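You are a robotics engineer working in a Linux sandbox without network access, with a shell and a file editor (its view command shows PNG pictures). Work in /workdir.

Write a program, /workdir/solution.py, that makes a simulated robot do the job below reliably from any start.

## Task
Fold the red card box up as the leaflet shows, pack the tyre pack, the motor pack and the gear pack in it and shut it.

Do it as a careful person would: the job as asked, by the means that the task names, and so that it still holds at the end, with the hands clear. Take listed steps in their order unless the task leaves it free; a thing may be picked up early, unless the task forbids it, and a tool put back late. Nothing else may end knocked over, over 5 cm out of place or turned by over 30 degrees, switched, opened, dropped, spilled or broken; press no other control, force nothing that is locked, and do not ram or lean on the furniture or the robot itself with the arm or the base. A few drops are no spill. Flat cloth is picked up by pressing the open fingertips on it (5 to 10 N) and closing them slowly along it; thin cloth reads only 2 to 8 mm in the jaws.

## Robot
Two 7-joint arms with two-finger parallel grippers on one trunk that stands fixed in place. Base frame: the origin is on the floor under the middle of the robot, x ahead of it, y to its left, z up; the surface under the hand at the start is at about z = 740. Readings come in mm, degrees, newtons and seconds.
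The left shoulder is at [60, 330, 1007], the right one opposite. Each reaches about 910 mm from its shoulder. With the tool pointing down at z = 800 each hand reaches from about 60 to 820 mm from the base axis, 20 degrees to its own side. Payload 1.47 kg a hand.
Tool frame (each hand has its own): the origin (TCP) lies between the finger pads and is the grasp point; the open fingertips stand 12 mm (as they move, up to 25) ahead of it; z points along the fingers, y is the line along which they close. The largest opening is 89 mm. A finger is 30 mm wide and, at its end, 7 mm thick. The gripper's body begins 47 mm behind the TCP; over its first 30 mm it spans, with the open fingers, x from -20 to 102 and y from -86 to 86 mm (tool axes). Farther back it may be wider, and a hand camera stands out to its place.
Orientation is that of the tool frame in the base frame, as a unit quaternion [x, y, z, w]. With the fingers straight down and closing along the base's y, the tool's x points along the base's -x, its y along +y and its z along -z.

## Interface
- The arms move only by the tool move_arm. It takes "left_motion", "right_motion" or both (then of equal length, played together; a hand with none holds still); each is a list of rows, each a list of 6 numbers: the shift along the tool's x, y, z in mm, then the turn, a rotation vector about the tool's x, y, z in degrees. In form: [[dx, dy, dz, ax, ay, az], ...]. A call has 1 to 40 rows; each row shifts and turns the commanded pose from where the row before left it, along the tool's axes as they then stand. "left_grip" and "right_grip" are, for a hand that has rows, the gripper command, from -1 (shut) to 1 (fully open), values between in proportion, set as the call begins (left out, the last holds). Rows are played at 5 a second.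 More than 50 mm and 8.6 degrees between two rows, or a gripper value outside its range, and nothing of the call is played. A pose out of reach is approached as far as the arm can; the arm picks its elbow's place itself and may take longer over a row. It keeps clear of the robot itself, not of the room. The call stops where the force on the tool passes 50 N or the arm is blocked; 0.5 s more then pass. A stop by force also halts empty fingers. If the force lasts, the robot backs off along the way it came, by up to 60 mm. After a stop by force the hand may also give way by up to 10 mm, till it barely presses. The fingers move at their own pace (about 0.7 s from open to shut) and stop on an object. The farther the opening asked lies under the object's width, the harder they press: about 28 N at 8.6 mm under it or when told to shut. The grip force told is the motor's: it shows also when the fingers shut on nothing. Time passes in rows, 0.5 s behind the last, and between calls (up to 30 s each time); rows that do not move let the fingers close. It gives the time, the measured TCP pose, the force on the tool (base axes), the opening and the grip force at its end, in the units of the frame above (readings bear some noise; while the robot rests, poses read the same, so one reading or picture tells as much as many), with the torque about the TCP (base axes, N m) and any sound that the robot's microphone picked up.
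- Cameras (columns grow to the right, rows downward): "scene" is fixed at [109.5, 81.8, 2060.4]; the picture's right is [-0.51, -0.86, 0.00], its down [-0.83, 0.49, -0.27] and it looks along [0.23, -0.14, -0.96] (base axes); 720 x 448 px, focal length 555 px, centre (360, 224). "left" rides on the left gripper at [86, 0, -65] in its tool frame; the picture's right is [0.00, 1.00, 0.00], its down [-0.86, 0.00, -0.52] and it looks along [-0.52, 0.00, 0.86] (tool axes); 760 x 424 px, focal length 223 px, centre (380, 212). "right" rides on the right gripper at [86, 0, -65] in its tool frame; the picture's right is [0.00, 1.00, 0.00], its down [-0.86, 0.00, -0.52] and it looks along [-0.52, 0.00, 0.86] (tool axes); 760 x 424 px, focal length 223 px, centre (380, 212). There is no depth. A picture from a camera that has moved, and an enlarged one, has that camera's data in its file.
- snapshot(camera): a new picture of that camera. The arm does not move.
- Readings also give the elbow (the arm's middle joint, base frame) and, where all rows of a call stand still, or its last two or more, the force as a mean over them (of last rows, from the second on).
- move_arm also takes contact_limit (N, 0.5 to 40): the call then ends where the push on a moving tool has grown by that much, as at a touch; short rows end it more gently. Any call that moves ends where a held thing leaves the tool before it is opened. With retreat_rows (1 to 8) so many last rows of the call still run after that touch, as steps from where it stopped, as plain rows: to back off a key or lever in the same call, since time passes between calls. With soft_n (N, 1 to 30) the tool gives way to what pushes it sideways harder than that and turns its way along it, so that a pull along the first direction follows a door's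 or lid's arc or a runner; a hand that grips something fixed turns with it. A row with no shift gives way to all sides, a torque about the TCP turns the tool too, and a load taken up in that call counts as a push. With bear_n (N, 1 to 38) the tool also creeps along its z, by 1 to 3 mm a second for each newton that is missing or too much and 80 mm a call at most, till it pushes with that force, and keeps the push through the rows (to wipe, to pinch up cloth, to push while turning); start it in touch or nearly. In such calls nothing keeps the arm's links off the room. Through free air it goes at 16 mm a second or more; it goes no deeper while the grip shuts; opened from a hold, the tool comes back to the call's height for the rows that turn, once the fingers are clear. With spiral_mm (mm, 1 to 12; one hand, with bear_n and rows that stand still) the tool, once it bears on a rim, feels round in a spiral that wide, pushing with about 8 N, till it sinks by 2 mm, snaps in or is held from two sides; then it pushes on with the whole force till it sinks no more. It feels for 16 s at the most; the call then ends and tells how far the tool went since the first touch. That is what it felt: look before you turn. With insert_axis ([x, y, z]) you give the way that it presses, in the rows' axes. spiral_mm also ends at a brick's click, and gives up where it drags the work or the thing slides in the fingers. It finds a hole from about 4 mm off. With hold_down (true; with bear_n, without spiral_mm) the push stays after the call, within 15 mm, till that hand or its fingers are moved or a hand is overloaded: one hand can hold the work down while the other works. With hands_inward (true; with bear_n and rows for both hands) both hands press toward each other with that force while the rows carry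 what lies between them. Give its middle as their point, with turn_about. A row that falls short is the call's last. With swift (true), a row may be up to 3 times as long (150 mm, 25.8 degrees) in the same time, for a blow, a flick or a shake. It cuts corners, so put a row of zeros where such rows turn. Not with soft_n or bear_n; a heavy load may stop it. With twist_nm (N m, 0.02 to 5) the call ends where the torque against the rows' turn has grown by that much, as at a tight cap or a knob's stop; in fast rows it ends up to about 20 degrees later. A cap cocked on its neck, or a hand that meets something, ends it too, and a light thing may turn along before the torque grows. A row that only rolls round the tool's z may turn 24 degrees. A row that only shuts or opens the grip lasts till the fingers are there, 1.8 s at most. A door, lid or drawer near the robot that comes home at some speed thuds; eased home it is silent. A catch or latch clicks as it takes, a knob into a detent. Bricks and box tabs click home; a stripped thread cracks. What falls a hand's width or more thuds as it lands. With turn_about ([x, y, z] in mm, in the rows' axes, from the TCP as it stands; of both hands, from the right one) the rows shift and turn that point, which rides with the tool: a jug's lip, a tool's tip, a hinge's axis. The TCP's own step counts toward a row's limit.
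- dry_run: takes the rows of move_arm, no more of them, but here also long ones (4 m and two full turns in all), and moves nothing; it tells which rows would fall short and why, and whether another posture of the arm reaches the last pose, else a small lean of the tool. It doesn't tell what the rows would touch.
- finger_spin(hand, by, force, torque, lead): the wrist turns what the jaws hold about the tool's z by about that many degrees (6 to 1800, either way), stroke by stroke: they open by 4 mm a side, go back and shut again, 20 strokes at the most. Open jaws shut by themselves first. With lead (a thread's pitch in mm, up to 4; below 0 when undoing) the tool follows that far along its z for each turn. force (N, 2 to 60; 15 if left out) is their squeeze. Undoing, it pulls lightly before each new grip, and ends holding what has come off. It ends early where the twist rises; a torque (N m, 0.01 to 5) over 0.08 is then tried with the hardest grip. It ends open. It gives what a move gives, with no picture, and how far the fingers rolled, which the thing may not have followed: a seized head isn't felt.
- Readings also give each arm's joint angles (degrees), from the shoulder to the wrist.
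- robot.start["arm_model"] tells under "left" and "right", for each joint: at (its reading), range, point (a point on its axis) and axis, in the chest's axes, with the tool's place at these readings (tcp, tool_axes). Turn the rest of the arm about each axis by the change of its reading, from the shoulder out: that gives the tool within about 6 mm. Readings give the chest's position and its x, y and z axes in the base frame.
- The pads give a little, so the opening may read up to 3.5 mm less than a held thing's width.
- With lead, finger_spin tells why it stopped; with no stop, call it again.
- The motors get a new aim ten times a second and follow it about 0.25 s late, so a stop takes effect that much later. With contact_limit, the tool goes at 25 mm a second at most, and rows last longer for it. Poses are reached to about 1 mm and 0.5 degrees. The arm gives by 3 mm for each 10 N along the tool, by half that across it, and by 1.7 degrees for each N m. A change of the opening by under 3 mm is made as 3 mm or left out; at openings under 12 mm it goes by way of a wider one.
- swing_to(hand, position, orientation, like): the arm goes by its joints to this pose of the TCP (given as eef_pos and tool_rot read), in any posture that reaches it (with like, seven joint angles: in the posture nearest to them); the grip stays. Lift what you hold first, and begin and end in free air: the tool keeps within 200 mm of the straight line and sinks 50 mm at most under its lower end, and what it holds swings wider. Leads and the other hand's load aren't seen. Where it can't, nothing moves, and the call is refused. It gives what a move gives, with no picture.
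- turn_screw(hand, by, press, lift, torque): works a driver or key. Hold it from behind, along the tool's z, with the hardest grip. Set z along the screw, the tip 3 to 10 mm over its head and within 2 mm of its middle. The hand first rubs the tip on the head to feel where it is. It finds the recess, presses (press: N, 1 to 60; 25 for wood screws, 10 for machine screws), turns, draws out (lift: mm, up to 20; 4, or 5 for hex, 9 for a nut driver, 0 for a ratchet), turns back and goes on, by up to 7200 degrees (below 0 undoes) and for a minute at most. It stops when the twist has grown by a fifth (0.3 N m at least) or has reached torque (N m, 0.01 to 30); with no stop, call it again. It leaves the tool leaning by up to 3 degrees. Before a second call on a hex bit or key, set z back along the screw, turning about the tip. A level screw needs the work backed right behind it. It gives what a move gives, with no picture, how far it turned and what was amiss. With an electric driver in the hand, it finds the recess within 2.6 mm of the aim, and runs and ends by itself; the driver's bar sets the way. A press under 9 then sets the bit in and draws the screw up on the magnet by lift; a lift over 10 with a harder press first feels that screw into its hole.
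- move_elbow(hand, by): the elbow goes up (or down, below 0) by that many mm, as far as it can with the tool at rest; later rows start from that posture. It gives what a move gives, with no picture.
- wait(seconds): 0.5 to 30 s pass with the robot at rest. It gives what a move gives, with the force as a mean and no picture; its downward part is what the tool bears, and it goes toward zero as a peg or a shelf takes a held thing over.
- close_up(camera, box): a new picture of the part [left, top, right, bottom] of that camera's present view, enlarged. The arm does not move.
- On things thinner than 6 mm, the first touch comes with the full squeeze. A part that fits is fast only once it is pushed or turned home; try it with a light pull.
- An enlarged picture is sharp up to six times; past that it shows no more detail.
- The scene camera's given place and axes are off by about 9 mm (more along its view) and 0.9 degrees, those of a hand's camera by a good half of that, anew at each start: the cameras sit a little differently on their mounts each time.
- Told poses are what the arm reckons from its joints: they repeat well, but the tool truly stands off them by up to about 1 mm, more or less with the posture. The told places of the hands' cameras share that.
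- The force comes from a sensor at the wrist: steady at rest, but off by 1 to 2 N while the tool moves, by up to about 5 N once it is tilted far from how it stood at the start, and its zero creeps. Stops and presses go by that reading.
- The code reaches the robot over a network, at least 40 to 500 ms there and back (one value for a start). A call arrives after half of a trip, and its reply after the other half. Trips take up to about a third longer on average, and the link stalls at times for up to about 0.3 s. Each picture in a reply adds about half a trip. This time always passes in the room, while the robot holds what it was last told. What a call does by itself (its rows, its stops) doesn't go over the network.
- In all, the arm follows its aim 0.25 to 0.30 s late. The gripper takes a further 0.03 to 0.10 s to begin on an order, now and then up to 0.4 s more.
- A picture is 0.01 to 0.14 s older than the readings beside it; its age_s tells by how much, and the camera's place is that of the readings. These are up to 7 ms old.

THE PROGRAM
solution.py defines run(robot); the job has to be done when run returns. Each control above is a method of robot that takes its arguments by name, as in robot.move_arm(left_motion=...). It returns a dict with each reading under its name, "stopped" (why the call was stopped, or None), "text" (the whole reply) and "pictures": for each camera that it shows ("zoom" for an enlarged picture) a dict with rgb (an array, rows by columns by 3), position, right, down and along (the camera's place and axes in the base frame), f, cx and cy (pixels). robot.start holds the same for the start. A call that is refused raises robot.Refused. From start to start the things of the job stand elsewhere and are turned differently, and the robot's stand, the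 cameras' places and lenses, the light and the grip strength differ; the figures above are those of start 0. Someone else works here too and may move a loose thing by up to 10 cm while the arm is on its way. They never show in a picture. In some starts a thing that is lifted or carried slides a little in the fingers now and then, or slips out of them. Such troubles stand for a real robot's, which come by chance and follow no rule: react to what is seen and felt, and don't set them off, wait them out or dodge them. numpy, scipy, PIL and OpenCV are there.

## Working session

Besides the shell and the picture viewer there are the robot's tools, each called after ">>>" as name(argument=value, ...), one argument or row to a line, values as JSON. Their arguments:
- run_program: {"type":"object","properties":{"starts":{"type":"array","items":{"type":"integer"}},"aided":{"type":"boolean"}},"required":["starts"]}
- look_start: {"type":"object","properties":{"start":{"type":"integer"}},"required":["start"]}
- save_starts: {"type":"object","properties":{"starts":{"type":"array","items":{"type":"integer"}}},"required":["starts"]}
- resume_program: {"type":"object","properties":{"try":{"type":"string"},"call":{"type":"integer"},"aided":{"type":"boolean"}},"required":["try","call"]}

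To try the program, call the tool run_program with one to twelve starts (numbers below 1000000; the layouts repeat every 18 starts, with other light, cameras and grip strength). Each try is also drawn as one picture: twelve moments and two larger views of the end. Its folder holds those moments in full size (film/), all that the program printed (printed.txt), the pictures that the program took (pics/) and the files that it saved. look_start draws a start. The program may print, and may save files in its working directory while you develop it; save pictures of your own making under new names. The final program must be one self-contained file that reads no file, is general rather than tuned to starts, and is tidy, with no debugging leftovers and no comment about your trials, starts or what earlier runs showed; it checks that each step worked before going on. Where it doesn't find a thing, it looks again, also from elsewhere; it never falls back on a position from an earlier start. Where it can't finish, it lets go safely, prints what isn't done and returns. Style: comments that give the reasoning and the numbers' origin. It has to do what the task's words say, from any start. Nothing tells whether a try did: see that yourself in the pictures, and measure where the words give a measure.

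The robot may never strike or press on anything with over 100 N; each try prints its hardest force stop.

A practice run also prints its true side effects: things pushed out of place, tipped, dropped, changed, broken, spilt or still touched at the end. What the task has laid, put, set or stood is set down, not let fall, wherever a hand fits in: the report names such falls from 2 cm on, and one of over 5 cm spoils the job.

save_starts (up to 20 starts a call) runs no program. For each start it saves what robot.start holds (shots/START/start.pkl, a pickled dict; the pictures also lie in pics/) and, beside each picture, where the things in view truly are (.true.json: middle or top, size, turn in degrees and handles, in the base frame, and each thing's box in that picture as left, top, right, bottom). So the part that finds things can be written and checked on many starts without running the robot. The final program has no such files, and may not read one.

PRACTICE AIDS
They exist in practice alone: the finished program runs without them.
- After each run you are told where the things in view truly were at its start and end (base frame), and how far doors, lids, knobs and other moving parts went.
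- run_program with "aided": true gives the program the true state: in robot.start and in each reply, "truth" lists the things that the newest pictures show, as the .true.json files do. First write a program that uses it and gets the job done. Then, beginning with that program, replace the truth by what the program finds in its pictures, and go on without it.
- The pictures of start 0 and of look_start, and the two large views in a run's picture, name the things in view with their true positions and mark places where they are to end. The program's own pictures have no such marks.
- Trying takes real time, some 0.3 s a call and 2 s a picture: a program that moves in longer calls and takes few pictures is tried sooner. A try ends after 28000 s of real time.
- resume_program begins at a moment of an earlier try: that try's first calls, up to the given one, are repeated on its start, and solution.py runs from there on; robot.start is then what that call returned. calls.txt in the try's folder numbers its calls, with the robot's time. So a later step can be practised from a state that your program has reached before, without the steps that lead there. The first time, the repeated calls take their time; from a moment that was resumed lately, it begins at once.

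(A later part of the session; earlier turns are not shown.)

```bash
cd /workdir; cat src/e_job.py
```

```text
# ------------------------------------------------------------------- the job

class Bench:
    """The two arms, and all that is known of the table, the box and the packs."""

    def __init__(self, robot):
        self.right, self.left = Arm(robot, "right"), Arm(robot, "left")
        self.arms = {1: self.right, -1: self.left}
        self.box = None
        self.locked = ()        # panels that can no longer turn
        self.packs = {}         # those still on the table
        self.packed = []
        self.failures = []      # (a pack's name, the hold) for each try that went wrong
        self.top = None         # the cells of the table's top,
        self.bare = None        # those with nothing on them but the job's things,
        self.reserved = None    # and those that the box will need

    def overview(self, arm, point, height=320, camera=INWARD, slant=0):
        """A picture from over a point, with the other hand out of the way."""
        arm.rise(CLEAR)
        self.arms[-arm.side].rest()
        arm.hover(Frame(*point[:2], -90, arm.side).view((0, 0, height), camera, slant))
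        if arm.gap < 80:
            arm.grip(OPEN)
        return arm.snapshot()

    def survey(self):
        """Find the blank, the packs and the free table. Each camera sees the blank from
        three headings, which also tells how it sits on its mount."""
        # Each view: x, y toward the arm's own side, height, heading. One round takes in
        # all that the arms can reach; the second is for when the first shows too little.
        for spots in (((450, 170, 400, 250), (480, 20, 330, INWARD), (490, 60, 280, 70)),
                      ((380, 250, 380, BACK), (540, 150, 380, 130), (350, 0, 330, 220))):
            views = [self.overview(arm, (x, -arm.side * y), height, camera)
                     for arm, (x, y, height, camera) in product(self.arms.values(), spots)]
            box = search_box(views, Box(x=450, y=0), range(0, 360, 4))
            cameras = [arm.camera for arm in self.arms.values()]
            self.box, fitting = fit_box(views, box, PLACE, cameras, (10, 8, 6, 4, 3, 3))
            if fitting > 0.8:    # a flat blank shows nearly all of its outline
                break
        else:
            raise GiveUp("the flat blank was not found")
        self.top, self.bare = map_table(views, self.box)
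        for name in PACK_SIZES:
            self.packs[name] = self.pick_out(views, name) or self.search_pack(name)
            self.bare |= self.packs[name].footprint(25) & self.top

    def others(self, name):
        return [pack for pack in (*self.packs.values(), *self.packed) if pack.name != name]

    def pick_out(self, views, name, limit=1.6):
        """The pack on the table's top on which most views agree, or None. A pack in
        plain view fits its outline to about 1 mm, and it cannot lie where another does."""
        found = [(misfit, pack) for view in views for misfit, pack in see_packs(view, name)
                 if misfit < limit and (pack.footprint() & self.top).any()
                 and all(pack.distance(other) > 18 for other in self.others(name))]

        def support(entry):
            return sum(entry[1].distance(other) < 12 for _, other in found) - entry[0]

        return max(found, key=support)[1] if found else None

    def search_pack(self, name):
        """Look for a pack over each part of the table in turn."""
        spots = ((400, 200), (520, 220), (330, 260), (450, 60))
        for (x, y), arm in product(spots, self.arms.values()):
            pack = self.pick_out([self.overview(arm, (x, -arm.side * y), 300)], name)
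            if pack:
                return pack
        raise GiveUp(f"the {name} pack was not found")

    def look(self, arm, choices=None):
        """Measure the box from above its two sides; if it does not fit, look with the other
        hand and from other heights. `choices` gives, for the panels just worked on, the
        angles that they may now have."""
        choices = choices or {}
        # Seen askew, the flap's tip hides the same spot of the table at 20 and at 50
        # degrees. So while the lid is worked on, one view is from over the flap.
        spots = ((100, 28), (-110, 190 if self.box["floor"] > 10 else 28))
        for arm, height in ((arm, 300), (self.arms[-arm.side], 320), (arm, 270)):
            views = [self.overview(arm, self.box.frame().point((0, y, 0)) + aside * arm.side * Y,
                                   height, slant=aside / 6) for aside, y in spots]
            arm.rest()
            box = self.box
            for turned in ((), range(-40, 41, 4)):    # first where it was, then all over
                if turned:
                    box = search_box(views, self.box, box["yaw"] + np.array(turned))
                for name, angles in [*choices.items()] * 2:
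                    box = search_angle(views, box, name, angles)
                free = {name: 10 if name in choices else 2
                        for name in PANELS if name in box and name not in self.locked}
                box, fitting = fit_box(views, box, {**PLACE, **free})
                if fitting > 0.55:    # gloss and the brown cut edges take up to 0.4 of it
                    self.box = box
                    self.note_packs(views)
                    return views
        raise GiveUp("the box is no longer to be seen as it should be")

    def note_packs(self, views):
        """Keep up with packs that someone has moved."""
        for name in self.packs:
            self.packs[name] = self.pick_out(views, name) or self.packs[name]

    def recheck(self, arm):
        """Measure the box's place again from where the hand now hovers: it may have been
        moved, and the other hand may hide up to half of it."""
        box, fitting = fit_box([arm.snapshot()], self.box, PLACE)
        if fitting < 0.45 or norm(box.middle() - self.box.middle()) > 10:
            raise Failed("the box is not where it was")
        self.box = box

    def let_go(self, first):
        """Take both hands up off the work."""
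        for arm in (first, self.arms[-first.side]):
            if 1.5 < arm.gap < 20:
                let_go_card(arm)
            arm.rise(CLEAR)

    def attempt(self, name, arm, act, choices, done, tries=3):
        """Do a step, look at what came of it, and do it again if it fell short."""
        for _ in range(tries):
            try:
                act()
            except Failed as reason:
                print(f"{name}: {reason}")
            self.let_go(arm)
            self.look(arm, choices)
            if done():
                return
        raise GiveUp(f"{name} did not work")

    # ---- room to work

    def blocked(self):
        """The cells on which something stands; the table's rim never looks quite bare."""
        return ~grown(~self.top, 14) & ~self.bare

    def work_area(self, box, far=285):
        """Where the card and the fingers may come while the box lies there: some 40 mm round
        the blank, and 80 mm at the front, where the hand leans."""
        return area(box.frame(), -170, 170, -230, far)

    def choose_spot(self, nearest, support, far, reachable):
        """A place for the box, square to the robot, with the table under the part of it
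        from y = `support` back, and nothing standing near it up to y = `far`. Both hands
        have the most room around x = 380."""
        def cost(box):
            loose = area(box.frame(), -130, 130, support, 250) & ~self.top
            return (5 * np.sum(loose | self.work_area(box, far) & self.blocked())
                    + np.hypot(box["x"] - 380, box["y"]))

        spots = [Box(x=x, y=y, yaw=-90)
                 for x, y in product(range(nearest, 520, 6), range(-120, 121, 12))]
        for spot in filter(reachable, sorted(spots, key=cost)):
            return spot
        raise GiveUp("there is no place to work within reach")

    def clear_away(self, zone):
        """Set the packs that lie in a zone aside, each at the nearest free place."""
        for name in self.packs:
            for _ in range(4):
                if not (self.packs[name].footprint() & zone).any():
                    break
                try:
                    self.set_aside(name, zone)
                except Failed as reason:
                    print(f"setting the {name} pack aside: {reason}")
            else:
                raise GiveUp(f"the {name} pack could not be moved out of the way")

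    def obstacles(self, name):
        """The cells of all that stands up from the table, but for one pack."""
        taken = [pack.footprint() for pack in self.others(name)]
        if "right side" in self.box or "left side" in self.box:    # all but the floor inside
            taken.append(footprint(self.box) & ~area(self.box.frame(), -80, 80, -49, 53))
        return np.any([self.blocked()] + taken, 0)

    def crowding(self, pack):
        """How many cells are taken where the open fingers have to come down."""
        reach = pack.size[0] / 2 + 24    # 10 mm of play, and the finger's thickness
        fingers = area(pack.frame(), -reach, reach, pack.aside - 16, pack.aside + 16)
        return np.sum(fingers & self.obstacles(pack.name) & ~pack.footprint(2))

    def with_room(self, pack):
        """The pack, to be held off its middle if that keeps the fingers off a wall."""
        return min((pack._replace(aside=aside) for aside in (0, 5, -5, 10, -10)),
                   key=lambda held: self.crowding(held) + abs(held.aside) / 3)

    def ends_are_blocked(self, pack):
        """Whether the fingers have clearly more room at the pack's long sides."""
        ends, sides = (self.crowding(self.with_room(held)) for held in (pack, pack.crosswise()))
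        return ends > sides + 3

    def set_aside(self, name, zone):
        """Lay a pack flat at the nearest place outside a zone where its ends are free."""
        pack, size = self.packs[name], PACK_SIZES[name]
        zone = zone | self.reserved | footprint(self.box) | ~self.top
        goals = []
        for yaw in (0, 90):    # its length along the base's x or y
            taken = 0    # it keeps 12 mm off the zone, and leaves 35 mm for a finger at each end
            for forbidden, extra in ((zone, (24, 24, 0)), (self.obstacles(name), (70, 20, 0))):
                shape = Pack(name, *GRID[25, 25, :2], yaw, vec(*size) + extra).footprint()[:51, :51]
                taken = taken | cv2.dilate(forbidden.astype(np.uint8), shape.astype(np.uint8))
            free = GRID[::2, ::2][taken[::2, ::2] == 0]
            goals += [Pack(name, x, y, yaw, size) for x, y, _ in free]
        goals.sort(key=lambda goal: goal.distance(pack) + 0.3 * abs(wrap(goal.yaw - pack.yaw, 180)))
        ways = [pack.crosswise()] if self.ends_are_blocked(pack) else [pack, pack.crosswise()]
        for held in ways:
            for goal in goals if self.choose_hold(held, held) else ():
                hold = self.choose_hold(held, goal.like(held))
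                if hold:
                    self.carry(hold, held, goal)
                    hold.arm.rest()
                    return
        raise GiveUp(f"no hand can take the {name} pack to a free place")

    # ---- carrying packs

    def choose_hold(self, pack, goal):
        """The hold that best takes the pack to its goal, or None: by the arm on whose side
        it lies, the camera clear of what stands near, and not one that has failed before.
        Close to its own base an arm runs out of elbow; a lean of 15 degrees gives it back
        some 12, and still keeps the gripper's body over the box's walls."""
        options, blocked = {}, self.blocked()
        for hold in starmap(Hold, product(self.arms.values(), (BACK, FRONT), (0, 15, -15))):
            postures = [hold.arm.chain.posture(hold.pose(place, height))
                        for place, height in product((pack, goal), (0, CLEAR))]
            margin = min(margin for margin, _ in postures)
            # The wrist has to get there by the short way round.
            if margin > 4 and np.ptp([joints[6] for _, joints in postures]) < 170:
                under_camera = [area(place.frame(), -45, 45, 0, 110 * sin(hold.camera))
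                                for place in (pack, goal)]
                options[hold] = (margin - 20 * (margin < 8) - abs(hold.lean)
                                 - 0.1 * hold.arm.side * (pack.y + goal.y)
                                 - 0.1 * np.sum(under_camera & blocked)
                                 - 12 * self.failures.count((pack.name, hold)))
        return max(options, key=options.get, default=None)

    def take(self, hold, pack):
        """Look at the pack from close by and take it; returns it as seen."""
        arm, name, span = hold.arm, pack.name, pack.size[0]
        self.arms[-arm.side].rest()
        arm.hover(hold.pose(pack))
        arm.grip(OPEN)
        views = [arm.snapshot()]
        seen = self.pick_out(views, name)
        if not seen:    # gloss can wash a pack out, but only from within some 15 degrees
            arm.move(arm.aim.moved(-100 * pack.frame().axes @ heading(hold.camera)))
            views.append(arm.snapshot())
            # One that leans on a wall fits neither of its shapes well.
            seen = self.pick_out(views, name) or self.pick_out(views, name, 3)
        self.packs[name] = seen or self.search_pack(name)
        if not seen or seen.distance(pack) > 20:
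            raise Failed("it is not where it was")
        pack = self.with_room(seen.like(pack))
        arm.move([hold.pose(pack, 140), hold.pose(pack, 45)], gap=span + 20, still=2)
        touched = arm.touch(45, 4)    # by feel, in case it has been moved since the look
        if not touched:
            arm.grip(span - 10)       # the full squeeze comes at 8.6 mm under its length
        if touched or not hold.has(pack):
            arm.grip(span + 20)
            raise Failed("the fingers missed it")
        return pack

    def carry(self, hold, pack, goal, via=(), floor=0):
        """Carry a pack to its goal, low in case it slips, and set it down by touch."""
        self.failures.append((pack.name, hold))    # till it has worked
        arm, pack = hold.arm, self.take(hold, pack)
        yaw, way = goal.like(pack).yaw, []
        for x, y in [*via, (goal.x, goal.y)]:
            start, pack = pack, pack._replace(x=x, y=y, yaw=yaw)
            height = self.carrying_height(start, pack)
            way += [hold.pose(start, height), hold.pose(pack, height)]
        # One on its side tips over from 27 degrees on, and then sinks by 13 mm.
        tilt = 40 if pack.is_too_tall() and pack.size[0] > pack.size[1] else 0
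        way.append(hold.pose(pack, floor + 14, tilt))
        carried = all(not arm.play(arm.split(pose, 25, 8)) and hold.has(pack) for pose in way)
        if hold.has(pack):
            arm.play([arm.aim] * 2)    # come to rest, so that the touch is felt
            arm.touch(arm.aim.position[2] - hold.pose(pack, floor - 4, tilt).position[2], 3)
< truncated lines 281-470 >
..._back = {"front": 52, "top": 55, "inner": 27}

        def act():
            self.make_room(self.spot)
            self.right.hover(front_pose(self.box.frame(), -150, 90, 70, -1, 30))
            self.pin(self.left, self.box.frame(-1), (30, 20), BACK, (15, 25))
            self.recheck(self.right)
            if self.box["front"] < 40:
                raise_front(self.right, self.box.frame())
            self.box.update(sprung_back)
            roll_front(self.right, self.box.frame())
            self.box.update(locked)

        choices = {"top": (80, 55, 30, 0), "inner": (99, 60, 27, 0), "front": range(89, 0, -10)}
        self.attempt("locking the front wall", self.right, act, choices,
                     lambda: self.right.clicks >= TABS and self.box["front"] > 80)
        self.box.update(locked)
        self.locked = tuple(locked)

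    # ---- step 7: the back wall

    # The box either lies on its lid, its floor tilted, or stands with the lid raised.
    TIPPED = {"floor": range(0, 61, 5), "back": range(0, 61, 10)}

    def fold_back(self):
        """Stand the box on its back crease, which bends it against the table. It sinks
        back to about 43 degrees and stays so, the lid flat and free to work on."""
        def act():
            self.make_room(self.spot if self.box["floor"] < 10 else self.lid_spot)
            self.clear_away(self.work_area(self.lid_spot))
            self.take_wall(self.right, 1, -35)
            start = self.box["floor"]
            rising = [self.box.toward(self.lid_spot, min(1, (a - start) / 40), a)
                      for a in np.linspace(start, 88, 18)[1:]]
            sinking = [self.box.toward(self.lid_spot, 1, a) for a in (80, 72, 64, 56, 48)]
            self.right.move([wall_grip(state, 1, -35, lift=1) for state in rising],
                            step=15, angle=6, holding=True)
            self.right.wait(SET_TIME)
            self.right.move([wall_grip(state, 1, -35, lift=1) for state in sinking], holding=True)
            self.box = sinking[-1].changed({"back": 0})

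        self.attempt("folding the back wall", self.right, act, self.TIPPED,
                     lambda: self.box["floor"] > 30)

    def lay_on_lid(self):
        """See to it that the box still lies on its lid, with room around it."""
        if self.box["floor"] < 25:
            self.fold_back()
        self.make_room(self.lid_spot)

    def stand_up(self):
        """Tip the box back onto its floor; the lid then leans back by about 50 degrees."""
        def act():
            self.clear_away(self.work_area(self.last_spot) | self.work_area(self.box))
            self.take_wall(self.right, 1, -30)
            start = self.box["floor"]
            states = [self.box.toward(self.last_spot, part, start * (1 - part))
                      for part in np.linspace(0, 1, 9)[1:]]
            poses = [wall_grip(state, 1, -30, lift=min(1, state["floor"])) for state in states]
            self.right.move(poses, step=15, holding=True)
            self.box = states[-1].changed({"back": max(start, self.box["back"])})

        self.attempt("standing the box on its floor", self.right, act, self.TIPPED,
                     lambda: self.box["floor"] < 5)
        self.box["floor"] = 0
        self.locked += ("floor",)

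    # ---- step 8: the flap and the wings

    @staticmethod
    def flap_edge(box):
        return Edge(box.frame(), (20, FLAP_Y), 90, 32.5, INWARD)

    def fold_flap(self):
        """The flap is only stood up, and springs back to about 50 degrees: its spring
        against the front wall is what will keep the lid shut. It comes before the
        wings, over which the holding hand has to lie."""
        def act():
            self.lay_on_lid()
            self.right.hover(self.flap_edge(self.box).start())
            self.pin(self.left, self.box.frame(-1), (0, 135), FRONT, (42, -10), 35)
            self.recheck(self.right)
            lift_edge(self.right, self.flap_edge(self.box))

        self.attempt("folding the flap", self.right, act,
                     {"flap": range(0, 91, 10), **self.TIPPED}, lambda: self.box["flap"] > 35)

    def fold_wing(self, side):
        """From 160 degrees the wing springs back to 95, so that it passes inside the side wall."""
        name, worker = SIDE_NAME[side] + " wing", self.arms[side]

        def edge():
            return Edge(self.box.frame(side), (WING_X, 171), 0, 32.5, BACK)

        def act():
            self.lay_on_lid()
            worker.hover(edge().start())
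            self.pin(self.arms[-side], self.box.frame(-side), (30, 165), BACK, (25, 0), 35)
            self.recheck(worker)
            if self.box[name] < 42:
                lift_edge(worker, edge())
            overbend(worker, edge(), 165, 10)

        self.attempt(f"folding the {name}", worker, act,
                     {name: range(0, 121, 10), **self.TIPPED}, lambda: self.box[name] > 88)

    # ---- packing

    # Side by side with their lengths from front to back: 11 mm or more between them,
    # and room left for the wings (14 mm) and the flap (25 mm).
    SLOTS = {"tyre": 42, "motor": -6, "gear": -48}

    def slot(self, name):
        """The pack as it is to lie in the box."""
        x, y, _ = self.box.frame().point((self.SLOTS[name], 2, 0))
        return Pack(name, x, y, self.box["yaw"] + 90, PACK_SIZES[name])

    def is_packed(self, view, name):
        """Whether most of the red floor is hidden at the pack's place in the box."""
        top = self.slot(name).corners()[[1, 3, 7, 5]] + CARD * UP
        return view.card[fill(view.shape, [view.project(top)]) > 0].mean() < 0.4

    def put_in(self, name):
        """One try at carrying a pack to its place in the box."""
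        if not self.box.is_near(self.last_spot, 25, 8):
            self.slide_to(self.last_spot)
        pack, goal, frame = self.packs[name], self.slot(name), self.box.frame()
        hold = self.choose_hold(pack, goal.like(pack))
        if not hold or pack.is_too_tall() or self.ends_are_blocked(pack):
            self.set_aside(name, pack.footprint())
            raise Failed("it had to be laid out first")
        across, along, _ = frame.local(vec(pack.x, pack.y, TABLE))
        # In from the side, far enough out for the hand's camera to pass the raised lid.
        stops = (np.clip(abs(across), 200, 215), 145)
        via = frame.point([(np.sign(across) * x, 2, 0) for x in stops])
        beside = abs(across) < 150 and abs(along) < HALF_Y
        self.carry(hold, pack, goal, () if beside else via[:, :2], CARD)

    def pack(self, name):
        """Put a pack in, and again from wherever it is found if it was moved or has slipped."""
        for _ in range(8):
            try:
                self.put_in(name)
            except Failed as reason:
                print(f"packing the {name} pack: {reason}")
            self.let_go(self.right)
            views = self.look(min(self.arms.values(), key=lambda arm: abs(arm.aim.position[1])))
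            inside = all(self.is_packed(view, name) for view in views)
            if inside and not self.packs[name].is_too_tall():
                del self.packs[name]
                self.packed.append(self.slot(name))
                return
        raise GiveUp(f"the {name} pack could not be put in")

    # ---- step 9: the lid

    @staticmethod
    def behind_lid(box, back, lid):
        """The left hand's pose against the lid's outside. While the lid still leans
        back, only its far edge can be reached from above."""
        state = Box(back=back, lid=lid)
        if back + lid <= 90:
            point = state.outside("lid", 35, FLAP_Y + 1) - 20 * UP
        else:
            point = state.outside("lid", 35, LID_Y + 85)
        lean = np.interp(back + lid, (100, 148), (0, 25))
        return box.frame(-1).pose(point, BACK, (0, lean), fingertip() - 15 * X)

    def bring_lid_over(self):
        """The left hand pushes the back wall up and the lid over from behind, while the
        right one keeps the box down by its front wall."""
        back, lid, backward = self.box["back"], self.box["lid"], self.box.frame().axes[:, 1]
        start = self.behind_lid(self.box, back, lid).moved(20 * backward)
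        self.left.hover(start)
        wall = self.box.frame().pose((30, -63, 56), BACK, (0, -24))
        self.right.hover(wall)
        self.recheck(self.right)
        if back + lid > 145:    # over already; the tuck begins at 90 + 58 degrees
            return
        self.right.move(wall, gap=0, still=2)
        self.right.press(12)
        self.left.move(start, gap=0)
        states = [(angle, lid) for angle in np.linspace(back, 85, 8)]
        states += [(90, angle) for angle in (10, 25, 40, 50, 58) if angle > lid]
        self.left.move([self.behind_lid(self.box, *state) for state in states], step=12, still=2)
        self.right.rise(75)
        self.right.move(self.right.aim.moved(50 * UP - 40 * backward))

    def tuck_flap(self):
        """The right hand's front finger bends the flap in behind the front wall while
        its rear finger brings the lid down; the left hand stands behind the box."""
        frame, gap, arm = self.box.frame(), 24, self.right

        def on_flap(lid, flap):
            point = Box(back=90, lid=lid, flap=flap).outside("flap", 25, FLAP_Y + 18)
            return frame.pose(point, INWARD, (0, -43), fingertip(gap, -1))

        def on_lid(lid, lean):
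            point = Box(back=90, lid=lid).outside("lid", 25, LID_Y + 98)
            return frame.pose(point, INWARD, (0, -lean), fingertip(gap, 1))

        def fence(y, z):
            return self.box.frame(-1).pose((-25, y, z), BACK, at=fingertip(70) - 15 * X)

        def goes_freely(pose):
            """The springs lift the hand by up to 2.5 N; more is the flap's edge on the wall."""
            arm.move(pose.moved(give), step=6, angle=4, still=2)
            return arm.force[2] - zero[2] < 4

        arm.swing(on_flap(58, 51).moved(50 * UP))
        arm.move(on_flap(58, 51).moved(20 * UP), gap=gap, still=2)
        zero, give = arm.force, np.zeros(3)
        arm.move(on_flap(59, 51), step=10)
        off_lid = self.left.aim.moved(frame.axes @ vec(0, 30, 80))
        self.left.move([off_lid, fence(95, 110), fence(85, 38)], gap=70)
        self.left.move(fence(62, 38), step=5)
        for lid, flap in ((62, 60), (64, 74), (66, 87), (68, 98)):
            goes_freely(on_flap(lid, flap))
            # The arm yields to the springs' 4 or 5 N; most of that is made up for.
            give += 0.7 * (on_flap(lid, flap).position - arm.pose.position)
        # The flap's edge passes the wall's top with the lid at 73 degrees, if it is bent by
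        # 96 or more. It is bent no farther than need be, since that weakens its spring.
        for flap in (107, 113, 119):
            goes_freely(on_flap(69, flap))
            states = ((72, flap), (75, flap), (77, flap - 3))
            if all(goes_freely(on_flap(*state)) for state in states):
                break
        else:
            raise Failed("the flap does not go in behind the front wall")
        give[:] = 0
        if not all(goes_freely(on_lid(*state)) for state in ((78, 33), (80, 23))):
            raise Failed("the lid does not go down")
        self.left.move([fence(85, 38), fence(100, 150)])
        self.left.rest()
        # Pressed home and held, which takes the spring out of the lid's crease.
        arm.move([on_lid(lid, lean) for lid, lean in ((83, 13), (86, 3), (89, 0), (92, 0))],
                 step=4, angle=4, still=2)
        arm.wait(SET_TIME)

    def shut_lid(self):
        """The lid counts as shut when, with the hands off, it lies level within 7 degrees."""
        def act():
            if self.box["lid"] < 50:    # farther over, it covers the walls by which it is moved
                self.make_room(self.last_spot)
            self.bring_lid_over()
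            self.tuck_flap()
            self.box.update(back=88, lid=90, flap=90)

        choices = {"back": range(88, 30, -8), "lid": range(90, -1, -10)}
        self.attempt("shutting the lid", self.right, act, choices,
                     lambda: self.box["back"] + self.box["lid"] > 173)

    # ---- all of it

    def steps(self):
        """The steps in their order, each as (what it does, the call)."""
        yield "find the blank and the packs", self.prepare
        yield "fold the sides", self.fold_sides
        for side, word in SIDE_NAME.items():
            yield f"fold the {word} front ear", lambda side=side: self.fold_ear(side, -1)
        yield "start the front wall", self.start_front
        yield "lock the front wall", self.fold_front
        for side, word in SIDE_NAME.items():
            yield f"fold the {word} back ear", lambda side=side: self.fold_ear(side, 1)
        yield "fold the back wall", self.fold_back
        yield "fold the flap", self.fold_flap
        for side, word in SIDE_NAME.items():
            yield f"fold the {word} wing", lambda side=side: self.fold_wing(side)
        yield "stand the box up", self.stand_up
        for name in PACK_SIZES:
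            yield f"put the {name} pack in", lambda name=name: self.pack(name)
        yield "shut the lid", self.shut_lid

    def prepare(self):
        """Look round, choose the box's places and move the packs off them."""
        def reaches_lid(box):
            return self.left.margin(self.behind_lid(box, 35, 0).moved(vec(30, 0, 90))) > 10

        def reaches_flap(box):
            return self.right.margin(self.flap_edge(box).pose(60, CLEAR)) > 15

        self.survey()
        # Nearer than 356 mm, the wrist that rolls the front wall meets the robot's body.
        self.spot = self.choose_spot(356, -125, 268, lambda box: True)
        self.last_spot = self.choose_spot(356, -100, 268, reaches_lid)
        # On its lid the box may overhang at the front, but the hand needs room behind the flap.
        self.lid_spot = self.choose_spot(310, -50, 320, reaches_flap)
        self.reserved = (self.work_area(self.spot) | self.work_area(self.lid_spot)
                         | self.work_area(self.last_spot) | self.sliding_way(self.spot)[1])
        self.clear_away(self.reserved)

    def fold_sides(self):
        side = self.fold_first_side()
        self.slide_to(self.spot)
        self.fold_side(-side, self.arms[-side])


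def run(robot):
    """Do the steps; whether or not they all succeed, let go and park both hands."""
    job = Job(robot)
    steps = list(job.steps())
    try:
        while steps:
            steps[0][1]()
            steps.pop(0)
    except Exception as reason:    # whatever went wrong, the hands have to let go
        print(f"Stopped: {reason}. Not done: {', '.join(name for name, _ in steps)}.")
    for arm in job.arms.values():
        try:
            job.let_go(arm)
            arm.rest()
        except (Failed, robot.Refused) as reason:
            print(f"The {arm.hand} hand could not be parked: {reason}")
```

```bash
cd /workdir; sed -n 278,472p src/e_job.py
```

```text
        if hold.has(pack):
            arm.play([arm.aim] * 2)    # come to rest, so that the touch is felt
            arm.touch(arm.aim.position[2] - hold.pose(pack, floor - 4, tilt).position[2], 3)
        arm.grip(pack.size[0] + 6)
        arm.rise(CLEAR)
        x, y, _ = arm.aim.position + 20 * arm.aim.axes[:, 2]
        self.packs[pack.name] = goal._replace(x=x, y=y)
        if not carried:
            raise Failed("it slipped out of the fingers")
        self.failures.pop()

    def carrying_height(self, start, end):
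        """Just over what stands on this stretch: walls are 43 mm high, packs and the tray 24."""
        way = np.linspace((start.x, start.y), (end.x, end.y), 12)
        swept = [start._replace(x=x, y=y, size=(100, 80, 0)).footprint() for x, y in way]
        stretch = np.any(swept, 0) & self.obstacles(start.name)
        return 48 if (stretch & footprint(self.box)).any() else 32 if stretch.any() else 12


class Job(Bench):
    """The leaflet's steps."""

    def __init__(self, robot):
        super().__init__(robot)
        # Where the box lies while its walls are folded, while it is tipped onto its
        # lid, and for packing and shutting.
        self.spot = self.lid_spot = self.last_spot = None

    def pin(self, arm, frame, point, camera, lean, force=25):
        """Hold the card down on the table with the shut fingertips, the wrist leaning out of
        the other hand's way. The force is about twice the push that the friction must bear."""
        pose = frame.pose((*point, CARD + 10), camera, lean)
        arm.hover(pose)
        arm.move(pose, gap=0, still=2)
        arm.press(force)

    # ---- step 2: the sides

    def side_edge(self, side, camera):
        return Edge(self.box.frame(side), (HALF_X, 0), 0, WALL, camera)

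    def fold_side(self, side, worker, camera=FRONT, holder_camera=FRONT):
        """Held at 150 degrees it springs back to square; the arm yields by 7 more."""
        name, holder = SIDE_NAME[side] + " side", self.arms[-worker.side]

        def act():
            self.clear_away(area(self.box.frame(side), 0, 170, -70, 70))
            holder.rest()
            worker.hover(self.side_edge(side, camera).start())
            # In line with the push, so that the blank does not turn.
            self.pin(holder, self.box.frame(side), (-30, 0), holder_camera, (-25, 0), 30)
            self.recheck(worker)
            edge = self.side_edge(side, camera)
            if self.box[name] < 42:    # too low for the shut tips to get behind it
                lift_edge(worker, edge)
            overbend(worker, edge, 157, 15)

        # The floor's corners push the ears outward a little as the side goes over.
        choices = {name: range(0, 111, 10), **{f"{SIDE_NAME[side]} {end} ear": range(0, -41, -10)
                                               for end in ("front", "back")}}
        self.attempt(f"folding the {name}", worker, act, choices, lambda: self.box[name] > 75)

    def fold_first_side(self):
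        """A flat blank cannot be gripped, so one side is folded where the blank lies:
        the one that the hands reach best and that has bare table beside it."""
        options = []
        headings = product((FRONT, BACK), repeat=2)
        for side, worker, (camera, other) in product(SIDE_NAME, self.arms.values(), headings):
            frame, edge = self.box.frame(side), self.side_edge(side, camera)
            holding = frame.pose((-30, 0, CARD), other, (-25, 0))
            margin = min(worker.margin(edge.start(), edge.pose(-30, CLEAR)),
                         self.arms[-worker.side].margin(holding, holding.moved(CLEAR * UP)))
            lacking = np.sum(area(frame, 60, 150, -25, 25) & ~self.bare)
            own_side = -worker.side * frame.axes[1, 0]    # else the arms would cross
            options.append((margin + 30 * own_side - lacking, side, worker.side, camera, other))
        _, side, hand, camera, other = max(options)
        self.fold_side(side, self.arms[hand], camera, other)
        return side

    def sliding_way(self, goal):
        """The box's states on a way to the goal that bends toward the robot as far as
        it must to keep the card off whatever stands on the table; and the cells it sweeps."""
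        start, turned = self.box, wrap(goal["yaw"] - self.box["yaw"])
        count = 4 + int(abs(turned) / 8)
        ways = []
        for bend in range(0, 81, 10):
            states = []
            for part in np.linspace(0, 1, count + 1):
                yaw = start["yaw"] + part * turned
                middle = start.middle() + part * (goal.middle() - start.middle())
                middle -= bend * abs(sin(180 * part)) ** 0.5 * X
                x, y, _ = middle - MIDDLE_Y * heading(yaw + 90)
                states.append(start.changed({"x": x, "y": y, "yaw": yaw}))
            covered = [footprint(state) for state in states]
            ways.append((np.sum(grown(np.any(covered[1:], 0), 10) & self.blocked()) + bend / 10,
                         bend, states, grown(np.any(covered, 0), 12)))
        return min(ways)[2:]

    def slide_to(self, goal):
        """Slide and turn the box to a place by a raised side wall, in several grips if
        one wrist cannot turn that far."""
        sides = [side for side, word in SIDE_NAME.items() if self.box[word + " side"] > 60]
        lean = -35 if self.box["floor"] > 10 else 0    # the hand leans less than a tipped box
        for _ in range(6):
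            if self.box.is_near(goal, 12, 4):
                return
            self.clear_away(self.sliding_way(goal)[1])
            states, options = self.sliding_way(goal)[0], []
            for arm, side, camera in product(self.arms.values(), sides, (FRONT, BACK)):
                poses = [wall_grip(state, side, lean, camera) for state in states]
                count = arm.chain.follows([poses[0].moved(CLEAR * UP)] + poses) - 1
                options.append((count, -arm.side * poses[-1].position[1], arm.side, side, camera))
            count, _, hand, side, camera = max(options)
            if count < 2:
                break
            arm = self.arms[hand]

            def act():
                self.take_wall(arm, side, lean, camera)
                arm.move([wall_grip(state, side, lean, camera) for state in states[1:count]],
                         step=15, angle=5, holding=True)
                self.box = states[count - 1]

            self.attempt("sliding the box", arm, act, {}, lambda: True)
        raise GiveUp("the box could not be brought in front of the robot")

    def make_room(self, spot):
        """Bring the box back to its spot if it has strayed, and the packs away from it."""
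        if not self.box.is_near(spot, 25, 8):
            self.slide_to(spot)
        self.clear_away(self.work_area(self.box))

    def take_wall(self, arm, side, lean, camera=FRONT):
        """Take the box by a raised side wall."""
        self.arms[-arm.side].rest()
        arm.hover(wall_grip(self.box, side, lean, camera).drawn_back(45))
        self.recheck(arm)
        pinch_card(arm, wall_grip(self.box, side, lean, camera), 30)

    # ---- steps 3 and 6: the ears

    def fold_ear(self, side, end):
        """Take the ear between the pads and twist it round its crease, to 145 degrees,
        from which it springs back to square."""
        worker, holder = self.arms[side], self.arms[-side]
        name = f"{SIDE_NAME[side]} {'front' if end < 0 else 'back'} ear"
        # An ear that got away half-way lies red on red. The open jaws cover 27 degrees
        # to either side, so further tries feel for it.
        held, starts = [], cycle((self.box[name], 25, 60))

        def grip(angle):
            return ear_grip(self.box.frame(side), end, self.box[SIDE_NAME[side] + " side"], angle)

        def act():
            self.make_room(self.spot)
            start = next(starts)
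            worker.hover(grip(start))
            self.pin(holder, self.box.frame(-side), (30, 20 if end < 0 else -15),
                     BACK if end < 0 else FRONT, (15, -25 * end))
            self.recheck(worker)
            pinch_card(worker, grip(start), 36)
            worker.move([grip(angle) for angle in np.linspace(start, 145, 22)[1:]], holding=True)
            worker.wait(SET_TIME)
            worker.move([grip(angle) for angle in np.linspace(145, 85, 9)[1:]])
            # Seen from above, a folded ear is red on red; the jaws tell that it came along.
            if worker.gap > 1.5:
                held.append(name)
                self.box[name] = 86

        self.attempt(f"folding the {name}", worker, act, {}, lambda: held, tries=6)

    # ---- steps 4 and 5: the front wall

    def start_front(self):
        """Tip the box onto its front crease: 45 degrees leave the front panels standing
        off the table by about 18, enough for a finger to go under them."""
        def act():
            self.make_room(self.spot)
            self.take_wall(self.right, 1, 20)
            poses = [wall_grip(self.box.changed({"floor": -angle}), 1, 20, lift=min(2, angle / 10))
                     for angle in range(0, 46, 5)]
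            self.right.move(poses[1:], holding=True)
            self.right.wait(3)
            self.right.move(poses[-2::-1], holding=True)

        self.attempt("starting the front wall", self.right, act, {"front": range(0, 41, 5)},
                     lambda: self.box["front"] > 11)

    def fold_front(self):
        """Stand the front wall up and lock its inner half over the ears."""
        # The three panels' angles with the tabs in their slots, and once they have been raised.
        locked = {"front": 89, "top": 80, "inner": 99}
        sprung_back = {"front": 52, "top": 55, "inner": 27}

        def act():
```

```bash
cd /workdir; cat src/b_vision.py src/b_model.py
```

```text
# -------------------------------------------------------------------- vision

def sample(image, pixels):
    """The image's values at pixel positions (any shape, by 2); 0 outside it."""
    pixels = np.clip(pixels, -1e4, 1e4).astype(np.float32)
    values = cv2.remap(image, pixels.reshape(len(pixels), -1, 2), None, cv2.INTER_LINEAR)
    return values.reshape(pixels.shape[:-1] + image.shape[2:])


def fill(shape, polygons):
    mask = np.zeros(shape, np.uint8)
    for polygon in polygons:
        cv2.fillPoly(mask, [np.round(np.clip(polygon, -4e3, 4e3) * 8).astype(np.int32)], 1, shift=3)
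    return mask


class Camera:
    """What is learnt about a hand's camera during the survey."""

    def __init__(self):
        self.error = np.zeros(6)        # shift and turn from its told place and axes
        self.table_hue = np.zeros(2)    # log(R / G) and log(B / G) of the bare table


class View:
    """A picture from a hand's camera."""

    def __init__(self, picture, camera):
        self.camera = camera
        axes = np.column_stack([picture[key] for key in ("right", "down", "along")])
        self.told = Pose(np.array(picture["position"], float), axes)
        self.focal, self.centre = picture["f"], vec(picture["cx"], picture["cy"]) - 0.5
        self.rgb = cv2.GaussianBlur(np.asarray(picture["rgb"], np.float32), (0, 0), 0.7)
        red, green, blue = cv2.split(self.rgb)
        self.shape = red.shape
        self.redness = red - green
        # (R - G) / (R + G) is near 0.5 on the card, also in shade, and under 0.2 on wood.
        self.card = (self.redness > 0.26 * (red + green) + 6).astype(np.float32)
        # The black fingers tell nothing of what lies behind them.
        self.dark = ((self.rgb.max(2) < 70) & (self.card == 0)).astype(np.float32)
        self.vote = 2 * self.card - 1 + self.dark
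        self.hue = np.log(np.dstack([red + 4, blue + 4]) / (green + 4)[..., None])

    @property
    def eye(self):
        return self.told.position + self.told.axes @ self.camera.error[:3]

    def project(self, points):
        local = (points - self.eye) @ (self.told.axes @ turn(self.camera.error[3:]))
        return self.centre + self.focal * local[..., :2] / np.maximum(local[..., 2:], 1)

    def on_table(self, pixel, height):
        """The point at this height over the table that a pixel shows."""
        axes = self.told.axes @ turn(self.camera.error[3:])
        ray = axes @ np.r_[(pixel - self.centre) / self.focal, 1]
        return self.eye + ray * (TABLE + height - self.eye[2]) / min(ray[2], -1e-3)

    def tints(self):
        """How much redder and how much bluer than the table each pixel is."""
        return cv2.split((self.hue - self.camera.table_hue).astype(np.float32))

    def table_like(self):
        """1 where the hue is the table's. The floor is redder by 0.12 or more, the
        leaflets are bluer by 0.15."""
        redder, bluer = (cv2.blur(tint, (5, 5)) for tint in self.tints())
        return ((abs(redder) < 0.045) & (abs(bluer) < 0.07)) * (1 - self.dark)

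    def silhouette(self, box):
        return fill(self.shape, [self.project(PANELS[name].outline @ rotation.T + shift)
                                 for name, (rotation, shift) in box.faces(self.eye).items()])

    def rim(self, box, part="rim"):
        """Pixels of points all round the panels; one mm along or out of the rim if asked."""
        return self.project(np.vstack([
            (PANELS[name].rim + (0 if part == "rim" else getattr(PANELS[name], part)))
            @ rotation.T + shift for name, (rotation, shift) in box.faces(self.eye).items()]))

    def broadside(self, box):
        """Which of the rim's points are on a panel that is not seen edge on; such a
        panel shows only its brown cut edge."""
        rays = [(self.eye - PANELS[name].rim @ rotation.T - shift, rotation[:, 2])
                for name, (rotation, shift) in box.placements().items()]
        return np.concatenate([abs(ray @ normal) > 0.15 * norm(ray, axis=1)
                               for ray, normal in rays])

    def match(self, box, reach):
        """Pair the rim's points on the box's silhouette with the nearest edge of red
        within `reach` pixels. Returns their indices, their normals, the edges' pixels,
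        and how many such points lay in plain view."""
        pixels = self.rim(box)
        along = self.rim(box, "tangents") - pixels
        normals = along[:, ::-1] * (1, -1) / (norm(along, axis=1)[:, None] + 1e-9)
        normals *= np.sign(np.sum(normals * (self.rim(box, "outward") - pixels), 1))[:, None]
        covered = cv2.morphologyEx(self.silhouette(box), cv2.MORPH_CLOSE, np.ones((5, 5)))
        free = (1 - covered) * (1 - self.dark)
        beyond = pixels[:, None] + normals[:, None] * vec(3, 5)[:, None]
        index = np.flatnonzero((sample(free, beyond).min(1) > 0.6) & self.broadside(box))
        if not len(index):
            return index, normals[index], pixels[index], 0
        steps = np.arange(-reach - 3, reach + 3.1, 0.5)
        rays = pixels[index, None] + normals[index, None] * steps[:, None]
        redness, card, dark = (sample(image, rays)
                               for image in (self.redness, self.card, self.dark))
        # An edge has red 3 pixels before it, and neither red nor a finger 3 pixels after.
        drop = (redness[:, 4:-8] - redness[:, 8:-4]) * (card[:, :-12] > 0.5)
        drop *= card[:, 12:] + dark[:, 12:] < 0.5
        best = np.argmax(drop / (1 + (steps[6:-6] / reach) ** 2), axis=1)
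        rows = np.arange(len(index))
        found = drop[rows, best] > 12
        # Its exact place is the centre of the fall in redness.
        around = best[:, None] + np.arange(1, 12)
        fall = np.maximum(-np.diff(redness[rows[:, None], around], axis=1), 0) ** 2 + 1e-9
        offset = np.sum(fall * (steps[around[:, :-1]] + 0.25), 1) / fall.sum(1)
        edges = pixels[index] + normals[index] * offset[:, None]
        return index[found], normals[index[found]], edges[found], len(index)


PLACE = {"x": 10, "y": 10, "yaw": 5}    # how far a step may shift the box unnoticed


def fit_box(views, box, free, cameras=(), reaches=(10, 6, 4, 3)):
    """Adjust the box's free values, {name: how far off it may be}, and any cameras'
    errors, till its silhouette lies on the edges of red. Returns the box and the
    share of its visible outline that fits within 1.5 pixels."""
    names = list(free)
    prior = np.r_[[box[name] for name in names], np.zeros(6 * len(cameras))]
    # A hand's camera is told to be off by about 5 mm and 0.5 degrees.
    spread = np.r_[list(free.values()), [5, 5, 5, 0.5, 0.5, 0.5] * len(cameras)]
    values = np.concatenate([prior[:len(names)]] + [camera.error for camera in cameras])

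    def apply(values):
        for camera, error in zip(cameras, values[len(names):].reshape(-1, 6)):
            camera.error = error
        return box.changed(dict(zip(names, values)))

    def misfit(values):
        guess = apply(values)
        return np.concatenate([np.sum((view.rim(guess)[index] - edges) * normals, 1)
                               for view, (index, normals, edges, _) in zip(views, matches)])

    for reach in reaches:
        matches = [view.match(apply(values), reach) for view in views]
        residual = misfit(values)
        slopes = np.column_stack([(misfit(values + 0.05 * unit) - residual) / 0.05
                                  for unit in np.eye(len(values))])
        step = np.zeros(len(values))
        for scale in np.linspace(reach, reach / 5, 6):    # ever less weight on outliers
            weighted = slopes.T / (1 + ((residual + slopes @ step) / scale) ** 2)
            step = np.linalg.solve(weighted @ slopes + np.diag(spread ** -2.0),
                                   (prior - values) / spread ** 2 - weighted @ residual)
        values = values + step
    fitting = np.sum(np.abs(misfit(values)) < 1.5)
    return apply(values), fitting / max(40, sum(match[3] for match in matches))


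# The table as a grid of cells, wide enough for all that the arms can reach.
CELL = 4.0
GRID = np.stack(np.meshgrid(np.arange(100, 900, CELL), np.arange(-600, 600, CELL), TABLE,
                            indexing="ij"), -1)[:, :, 0]


def cells(points):
    """(column, row) in the grid."""
    return ((points - GRID[0, 0]) / CELL)[..., 1::-1]


def search_box(views, box, yaws):
    """The place and turn at which the box's silhouette covers the most red and the
    least else, seen on the table's plane."""
    votes = sum(sample(view.vote, view.project(GRID + CARD * UP)) for view in views)
    span = 70    # cells; no corner of the blank is over 280 mm from its origin
    votes = np.pad(votes / len(views), span)
    eye, best = np.mean([view.eye for view in views], 0), (-np.inf, box)
    for yaw in yaws:
        guess, shadows = box.changed({"yaw": yaw}), []
        for name, (rotation, shift) in guess.placements().items():
            rays = PANELS[name].outline @ rotation.T + shift - eye
            shadow = eye + rays * (TABLE + CARD - eye[2]) / rays[:, 2:]
            shadows.append(cells(shadow) - cells(guess.frame().origin) + span)
        template = fill((2 * span + 1,) * 2, shadows).astype(np.float32)
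        scores = cv2.matchTemplate(votes, template, cv2.TM_CCORR)
        if scores.max() > best[0]:
            x, y, _ = GRID[np.unravel_index(scores.argmax(), scores.shape)]
            best = scores.max(), guess.changed({"x": x, "y": y})
    return best[1]


def search_angle(views, box, name, angles):
    """The box with that panel at the angle whose silhouette covers the most red."""
    return max((box.changed({name: angle}) for angle in angles),
               key=lambda guess: sum(np.sum(view.vote * view.silhouette(guess)) for view in views))


def grown(mask, distance):
    """A mask of cells, widened by a distance."""
    return cv2.distanceTransform((mask == 0).astype(np.uint8), cv2.DIST_L2, 5) * CELL <= distance


def area(frame, left, right, near, far):
    """The cells of a rectangle in a frame."""
    corners = [(left, near, 0), (right, near, 0), (right, far, 0), (left, far, 0)]
    return fill(GRID.shape[:2], [cells(frame.point(corners))]) > 0


def footprint(box):
    """The cells under the box."""
    return fill(GRID.shape[:2], [cells(PANELS[name].outline @ rotation.T + shift)
                                 for name, (rotation, shift) in box.placements().items()]) > 0


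def map_table(views, box):
    """(top, bare): the cells of the table's top, and those of them that some view
    shows empty or that lie under the blank."""
    blank = grown(footprint(box), 8)
    ring = grown(blank, 25) & ~blank    # mostly bare table, so it gives the table's hue
    for camera in {view.camera for view in views}:
        hues = np.vstack([sample(view.hue, view.project(GRID[ring]))
                          for view in views if view.camera is camera])
        camera.table_hue = np.median(hues[hues.any(1)], 0)
    seen = agreed = 0
    for view in views:
        pixels = view.project(GRID)
        clear = sample(1 - view.dark, pixels) > 0.99
        seen, agreed = seen + clear, agreed + clear * sample(view.table_like(), pixels)
    # Gloss spoils a cell in some views only; specks under 16 mm wide do not count as bare.
    bare = grown(~grown(agreed <= 0.4 * seen, 8), 8)
    # Patches of the wall have the table's hue too. So the top is taken as the rectangle
    # round the blank that holds the most bare cells and the fewest others.
    score = np.where(bare | blank, 1, -1)
    row, column = np.argwhere(blank).mean(0).astype(int)
    near, far, right, left = row - 20, row + 20, column - 20, column + 20
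    for _ in range(3):
        across = score[near:far].sum(0)
        right = column - np.argmax(np.cumsum(across[column::-1]))
        left = column + np.argmax(np.cumsum(across[column:])) + 1
        along = score[:, right:left].sum(1)
        near = row - np.argmax(np.cumsum(along[row::-1]))
        far = row + np.argmax(np.cumsum(along[row:])) + 1
    top = np.zeros_like(bare)
    top[near:, right:left] = True    # at the far side, the leaflet hides the edge
    return top, top & (bare | grown(blank, 6))


# The packs in the order of the task, with their measured sizes.
PACK_SIZES = {"tyre": (56, 44, 22), "motor": (50, 30, 24), "gear": (48, 28, 20)}


class Pack(namedtuple("Pack", "name x y yaw size aside", defaults=[0])):
    """A pack as it lies. It is gripped across its first size, which lies along the yaw,
    and by `aside` off its middle line."""

    def is_too_tall(self):
        return self.size[2] > WALL - 2 * CARD

    def crosswise(self):
        length, width, height = self.size
        return self._replace(yaw=self.yaw + 90, size=(width, length, height))

    def like(self, other):
        """The same pack, described with the yaw and the order of sizes nearest to another's."""
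        pack = self.crosswise() if other.size[0] < other.size[1] else self
        return pack._replace(yaw=other.yaw + wrap(pack.yaw - other.yaw, 180))

    def distance(self, other):
        return np.hypot(self.x - other.x, self.y - other.y)

    def frame(self):
        return Frame(self.x, self.y, self.yaw)

    def footprint(self, margin=0):
        length, width = vec(*self.size[:2]) / 2 + margin
        return area(self.frame(), -length, length, -width, width)

    def corners(self):
        return self.frame().point(np.array(list(product((-.5, .5), (-.5, .5), (0, 1)))) * self.size)


def pack_colour(view, name):
    """The pixels of a pack's colour. Gloss pales it, so the limits lie near the
    table's hue; they keep out the wooden floor, the card and the black fingers."""
    redder, bluer = view.tints()
    if name == "tyre":
        return bluer < -0.15 - 2 * np.maximum(redder, 0)
    if name == "motor":    # where red is clipped at 255, yellow looks greenish too
        return (redder < -0.09) & (bluer < 0.03 - redder) & (view.rgb[..., 0] < 245)
    return (bluer > 0.3) & (redder < -0.08) & (view.rgb[..., 2] > 45)


def pack_blobs(view, name):
    """Convex outlines of all patches of the pack's colour, with their white labels.
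    A label is bluer than the table, or, where gloss hides that, brighter than it."""
    redder, bluer = view.tints()
    colour = pack_colour(view, name)
    green, table = view.rgb[..., 1], view.table_like()
    around = cv2.blur(green * table, (121, 121)) / (cv2.blur(table, (121, 121)) + 1e-3)
    neutral = (redder < 0.1) & (view.rgb.max(2) > 55)
    hulls = {}
    for white in (bluer > 0.08, (bluer > 0.08) | (green > 1.18 * around)):
        joined = (colour | white & neutral).astype(np.uint8)
        joined = cv2.morphologyEx(joined, cv2.MORPH_OPEN, np.ones((3, 3)))
        joined = cv2.morphologyEx(joined, cv2.MORPH_CLOSE, np.ones((5, 5))) & (view.card == 0)
        count, labels, stats, _ = cv2.connectedComponentsWithStats(joined)
        coloured = np.bincount(labels[colour], minlength=count)
        # The label covers much of a pack, so a small share of colour has to do.
        for label in np.flatnonzero(coloured > 15 + 0.06 * stats[:, 4]):
            left, top, width, height, _ = stats[label]
            if min(left, top) > 0 and left + width < view.shape[1] and top + height < view.shape[0]:
                pixels = cv2.findNonZero((labels == label).astype(np.uint8))
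                hulls[left, top, width, height] = cv2.convexHull(pixels)[:, 0]
    return hulls.values()


def see_packs(view, name):
    """[(misfit in mm, pack)] for each patch whose outline is about that of this pack,
    lying flat or, as after a fall, on its side."""
    length, width, height = PACK_SIZES[name]
    directions = np.array([heading(angle)[:2] for angle in range(0, 360, 15)]).T
    found = []
    for hull in pack_blobs(view, name):
        middle = view.on_table(hull.mean(0), height / 2)
        scale = (middle - view.eye) @ view.told.axes[:, 2] / view.focal    # mm per pixel
        extent = (hull @ directions).max(0)

        def misfit(values):
            outline = view.project(Pack(name, *values[:3], size).corners())
            # The fourth value lets blur widen the patch, by about a pixel.
            return np.r_[(outline @ directions).max(0) + values[3] - extent, values[3]] * scale

        # Lying on its side is the rarer case, so that shape has to fit 0.5 mm better.
        for size, doubt in (((length, width, height), 0), ((length, height, width), 0.5)):
            guesses = [np.r_[middle[:2], yaw, 0] for yaw in range(0, 180, 15)]
            guesses.sort(key=lambda guess: np.abs(misfit(guess)).mean())
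            if np.abs(misfit(guesses[0])).mean() < 9:
                fit = min((least_squares(misfit, guess, loss="soft_l1", max_nfev=15)
                           for guess in guesses[:3]), key=lambda result: result.cost)
                if abs(fit.fun[-1]) < 4:
                    found.append((np.abs(fit.fun).mean() + doubt, Pack(name, *fit.x[:3], size)))
    return found


# ------------------------------------------------------------------- the box

# Measured on pictures of the flat blank; the creases lie in the card's mid-plane.
CARD = 3.0
HALF_X, HALF_Y = 86.5, 61.6      # the floor, to its creases
WALL = 41.2                      # height of the walls
EAR_Y, WING_X = 58.3, 82.3       # creases of the ears and of the lid's wings
LID_Y, FLAP_Y = 102.8, 215.6     # creases of the lid and of its flap
MIDDLE_Y = 48                    # the flat blank reaches from y = -151 to 248
TABS = 2                         # on the inner front wall; each clicks into its slot
SIDE_NAME = {1: "right", -1: "left"}


class Panel:
    """A piece of the blank: its outline when flat, and the crease that joins it
    to its parent, given as a point on it and the direction away from the parent.
    `rim` holds points every 4 mm along the outline, for matching it with pictures."""

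    def __init__(self, parent, crease, away, outline):
        self.parent, self.crease, self.axis = parent, crease, np.cross(away, UP)
        self.outline = np.array([(x, y, 0) for x, y in outline], float)
        points, tangents = [], []
        for start, end in zip(self.outline, np.roll(self.outline, -1, 0)):
            count = int(norm(end - start) / 4)
            points += [start + (end - start) * (k + 1) / (count + 1) for k in range(count)]
            tangents += [(end - start) / norm(end - start)] * count
        self.rim, self.tangents = np.array(points), np.array(tangents)
        area = cv2.contourArea(self.outline[:, :2].astype(np.float32), oriented=True)
        self.outward = np.cross(self.tangents, UP) * np.sign(area)


def make_panels():
    """All panels by name, each after its parent. The blank is symmetric in x."""
    def whole(half):
        return half + [(-x, y) for x, y in reversed(half)]

    panels = {
        "floor": Panel(None, HALF_Y * Y, -Y, whole([(HALF_X, -HALF_Y), (HALF_X, HALF_Y)])),
        "front": Panel("floor", -HALF_Y * Y, -Y, whole([(86, -HALF_Y), (88, -68), (88, -102.8)])),
        "top": Panel("front", -102.8 * Y, -Y, whole([(83.5, -102.8), (83.3, -109.2)])),
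        "inner": Panel("top", -109.2 * Y, -Y, whole([
            (83.3, -109.2), (80.7, -148.2), (67, -148.2), (65, -151), (31, -151), (29, -148.2)])),
        "back": Panel("floor", HALF_Y * Y, Y, whole([(HALF_X, HALF_Y), (HALF_X, LID_Y)])),
        "lid": Panel("back", LID_Y * Y, Y, whole([(WING_X, LID_Y), (WING_X, FLAP_Y)])),
        "flap": Panel("lid", FLAP_Y * Y, Y, whole([(77, FLAP_Y), (65.5, 248.2)])),
    }
    halves = (
        ("side", "floor", HALF_X * X, X,
         [(HALF_X, -EAR_Y), (127.4, -EAR_Y), (127.4, EAR_Y), (HALF_X, EAR_Y)]),
        ("front ear", "{} side", -EAR_Y * Y, -Y,
         [(90, -EAR_Y), (90, -111), (115.5, -111), (125.4, -91), (125.4, -EAR_Y)]),
        ("back ear", "{} side", EAR_Y * Y, Y,
         [(90, EAR_Y), (90, 106.4), (115.5, 106.4), (125.4, 86.5), (125.4, EAR_Y)]),
        ("wing", "lid", WING_X * X, X,
         [(WING_X, 108.5), (88, 110.5), (93.5, 114), (100.3, 120.5), (107.5, 131.3), (114.8, 146),
          (114.8, 196), (WING_X, 209)]),
    )
    for (side, word), (name, parent, crease, away, outline) in product(SIDE_NAME.items(), halves):
        mirror = vec(side, 1, 1)
        panels[f"{word} {name}"] = Panel(parent.format(word), crease * mirror, away * mirror,
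                                         [(side * x, y) for x, y in outline])
    return panels


PANELS = make_panels()


class Box(dict):
    """The box's state: "x", "y", "yaw" and each panel's fold angle. The angle of
    "floor" is its tilt about the back crease; the back wall's counts from the table."""

    def __missing__(self, name):
        return 0.0

    def changed(self, changes):
        return Box({**self, **changes})

    def frame(self, side=1):
        return Frame(self["x"], self["y"], self["yaw"], side)

    def toward(self, goal, part, floor):
        """The box that part of the way to another place, its floor at a tilt."""
        return self.changed({"x": self["x"] + part * (goal["x"] - self["x"]),
                             "y": self["y"] + part * (goal["y"] - self["y"]),
                             "yaw": self["yaw"] + part * wrap(goal["yaw"] - self["yaw"]),
                             "floor": floor})

    def is_near(self, goal, distance, angle):
        return (norm(goal.middle() - self.middle()) < distance
                and abs(wrap(goal["yaw"] - self["yaw"])) < angle)

    def placements(self):
        """For each panel, the rotation and shift from the flat blank to the base frame."""
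        frame = self.frame()
        placed = {None: (frame.axes, frame.origin + CARD / 2 * UP)}
        for name, panel in PANELS.items():
            rotation, shift = placed[None if name == "back" else panel.parent]
            folded = rotation @ turn(panel.axis * self[name])
            placed[name] = folded, shift + (rotation - folded) @ panel.crease
        del placed[None]
        return placed

    def outside(self, name, x, y):
        """The box-frame point on a panel's outer face that is at (x, y) when flat."""
        rotation, shift = self.placements()[name]
        return self.frame().local(rotation @ vec(x, y, -CARD / 2) + shift)

    def middle(self):
        """The middle of the flat blank, on the table."""
        return self.frame().point((0, MIDDLE_Y, 0))

    def faces(self, eye):
        """Like placements, for the side of the card that is turned toward the eye."""
        faces = {}
        for name, (rotation, shift) in self.placements().items():
            normal = rotation[:, 2]
            faces[name] = rotation, shift + normal * np.sign(normal @ (eye - shift)) * CARD / 2
        return faces
```

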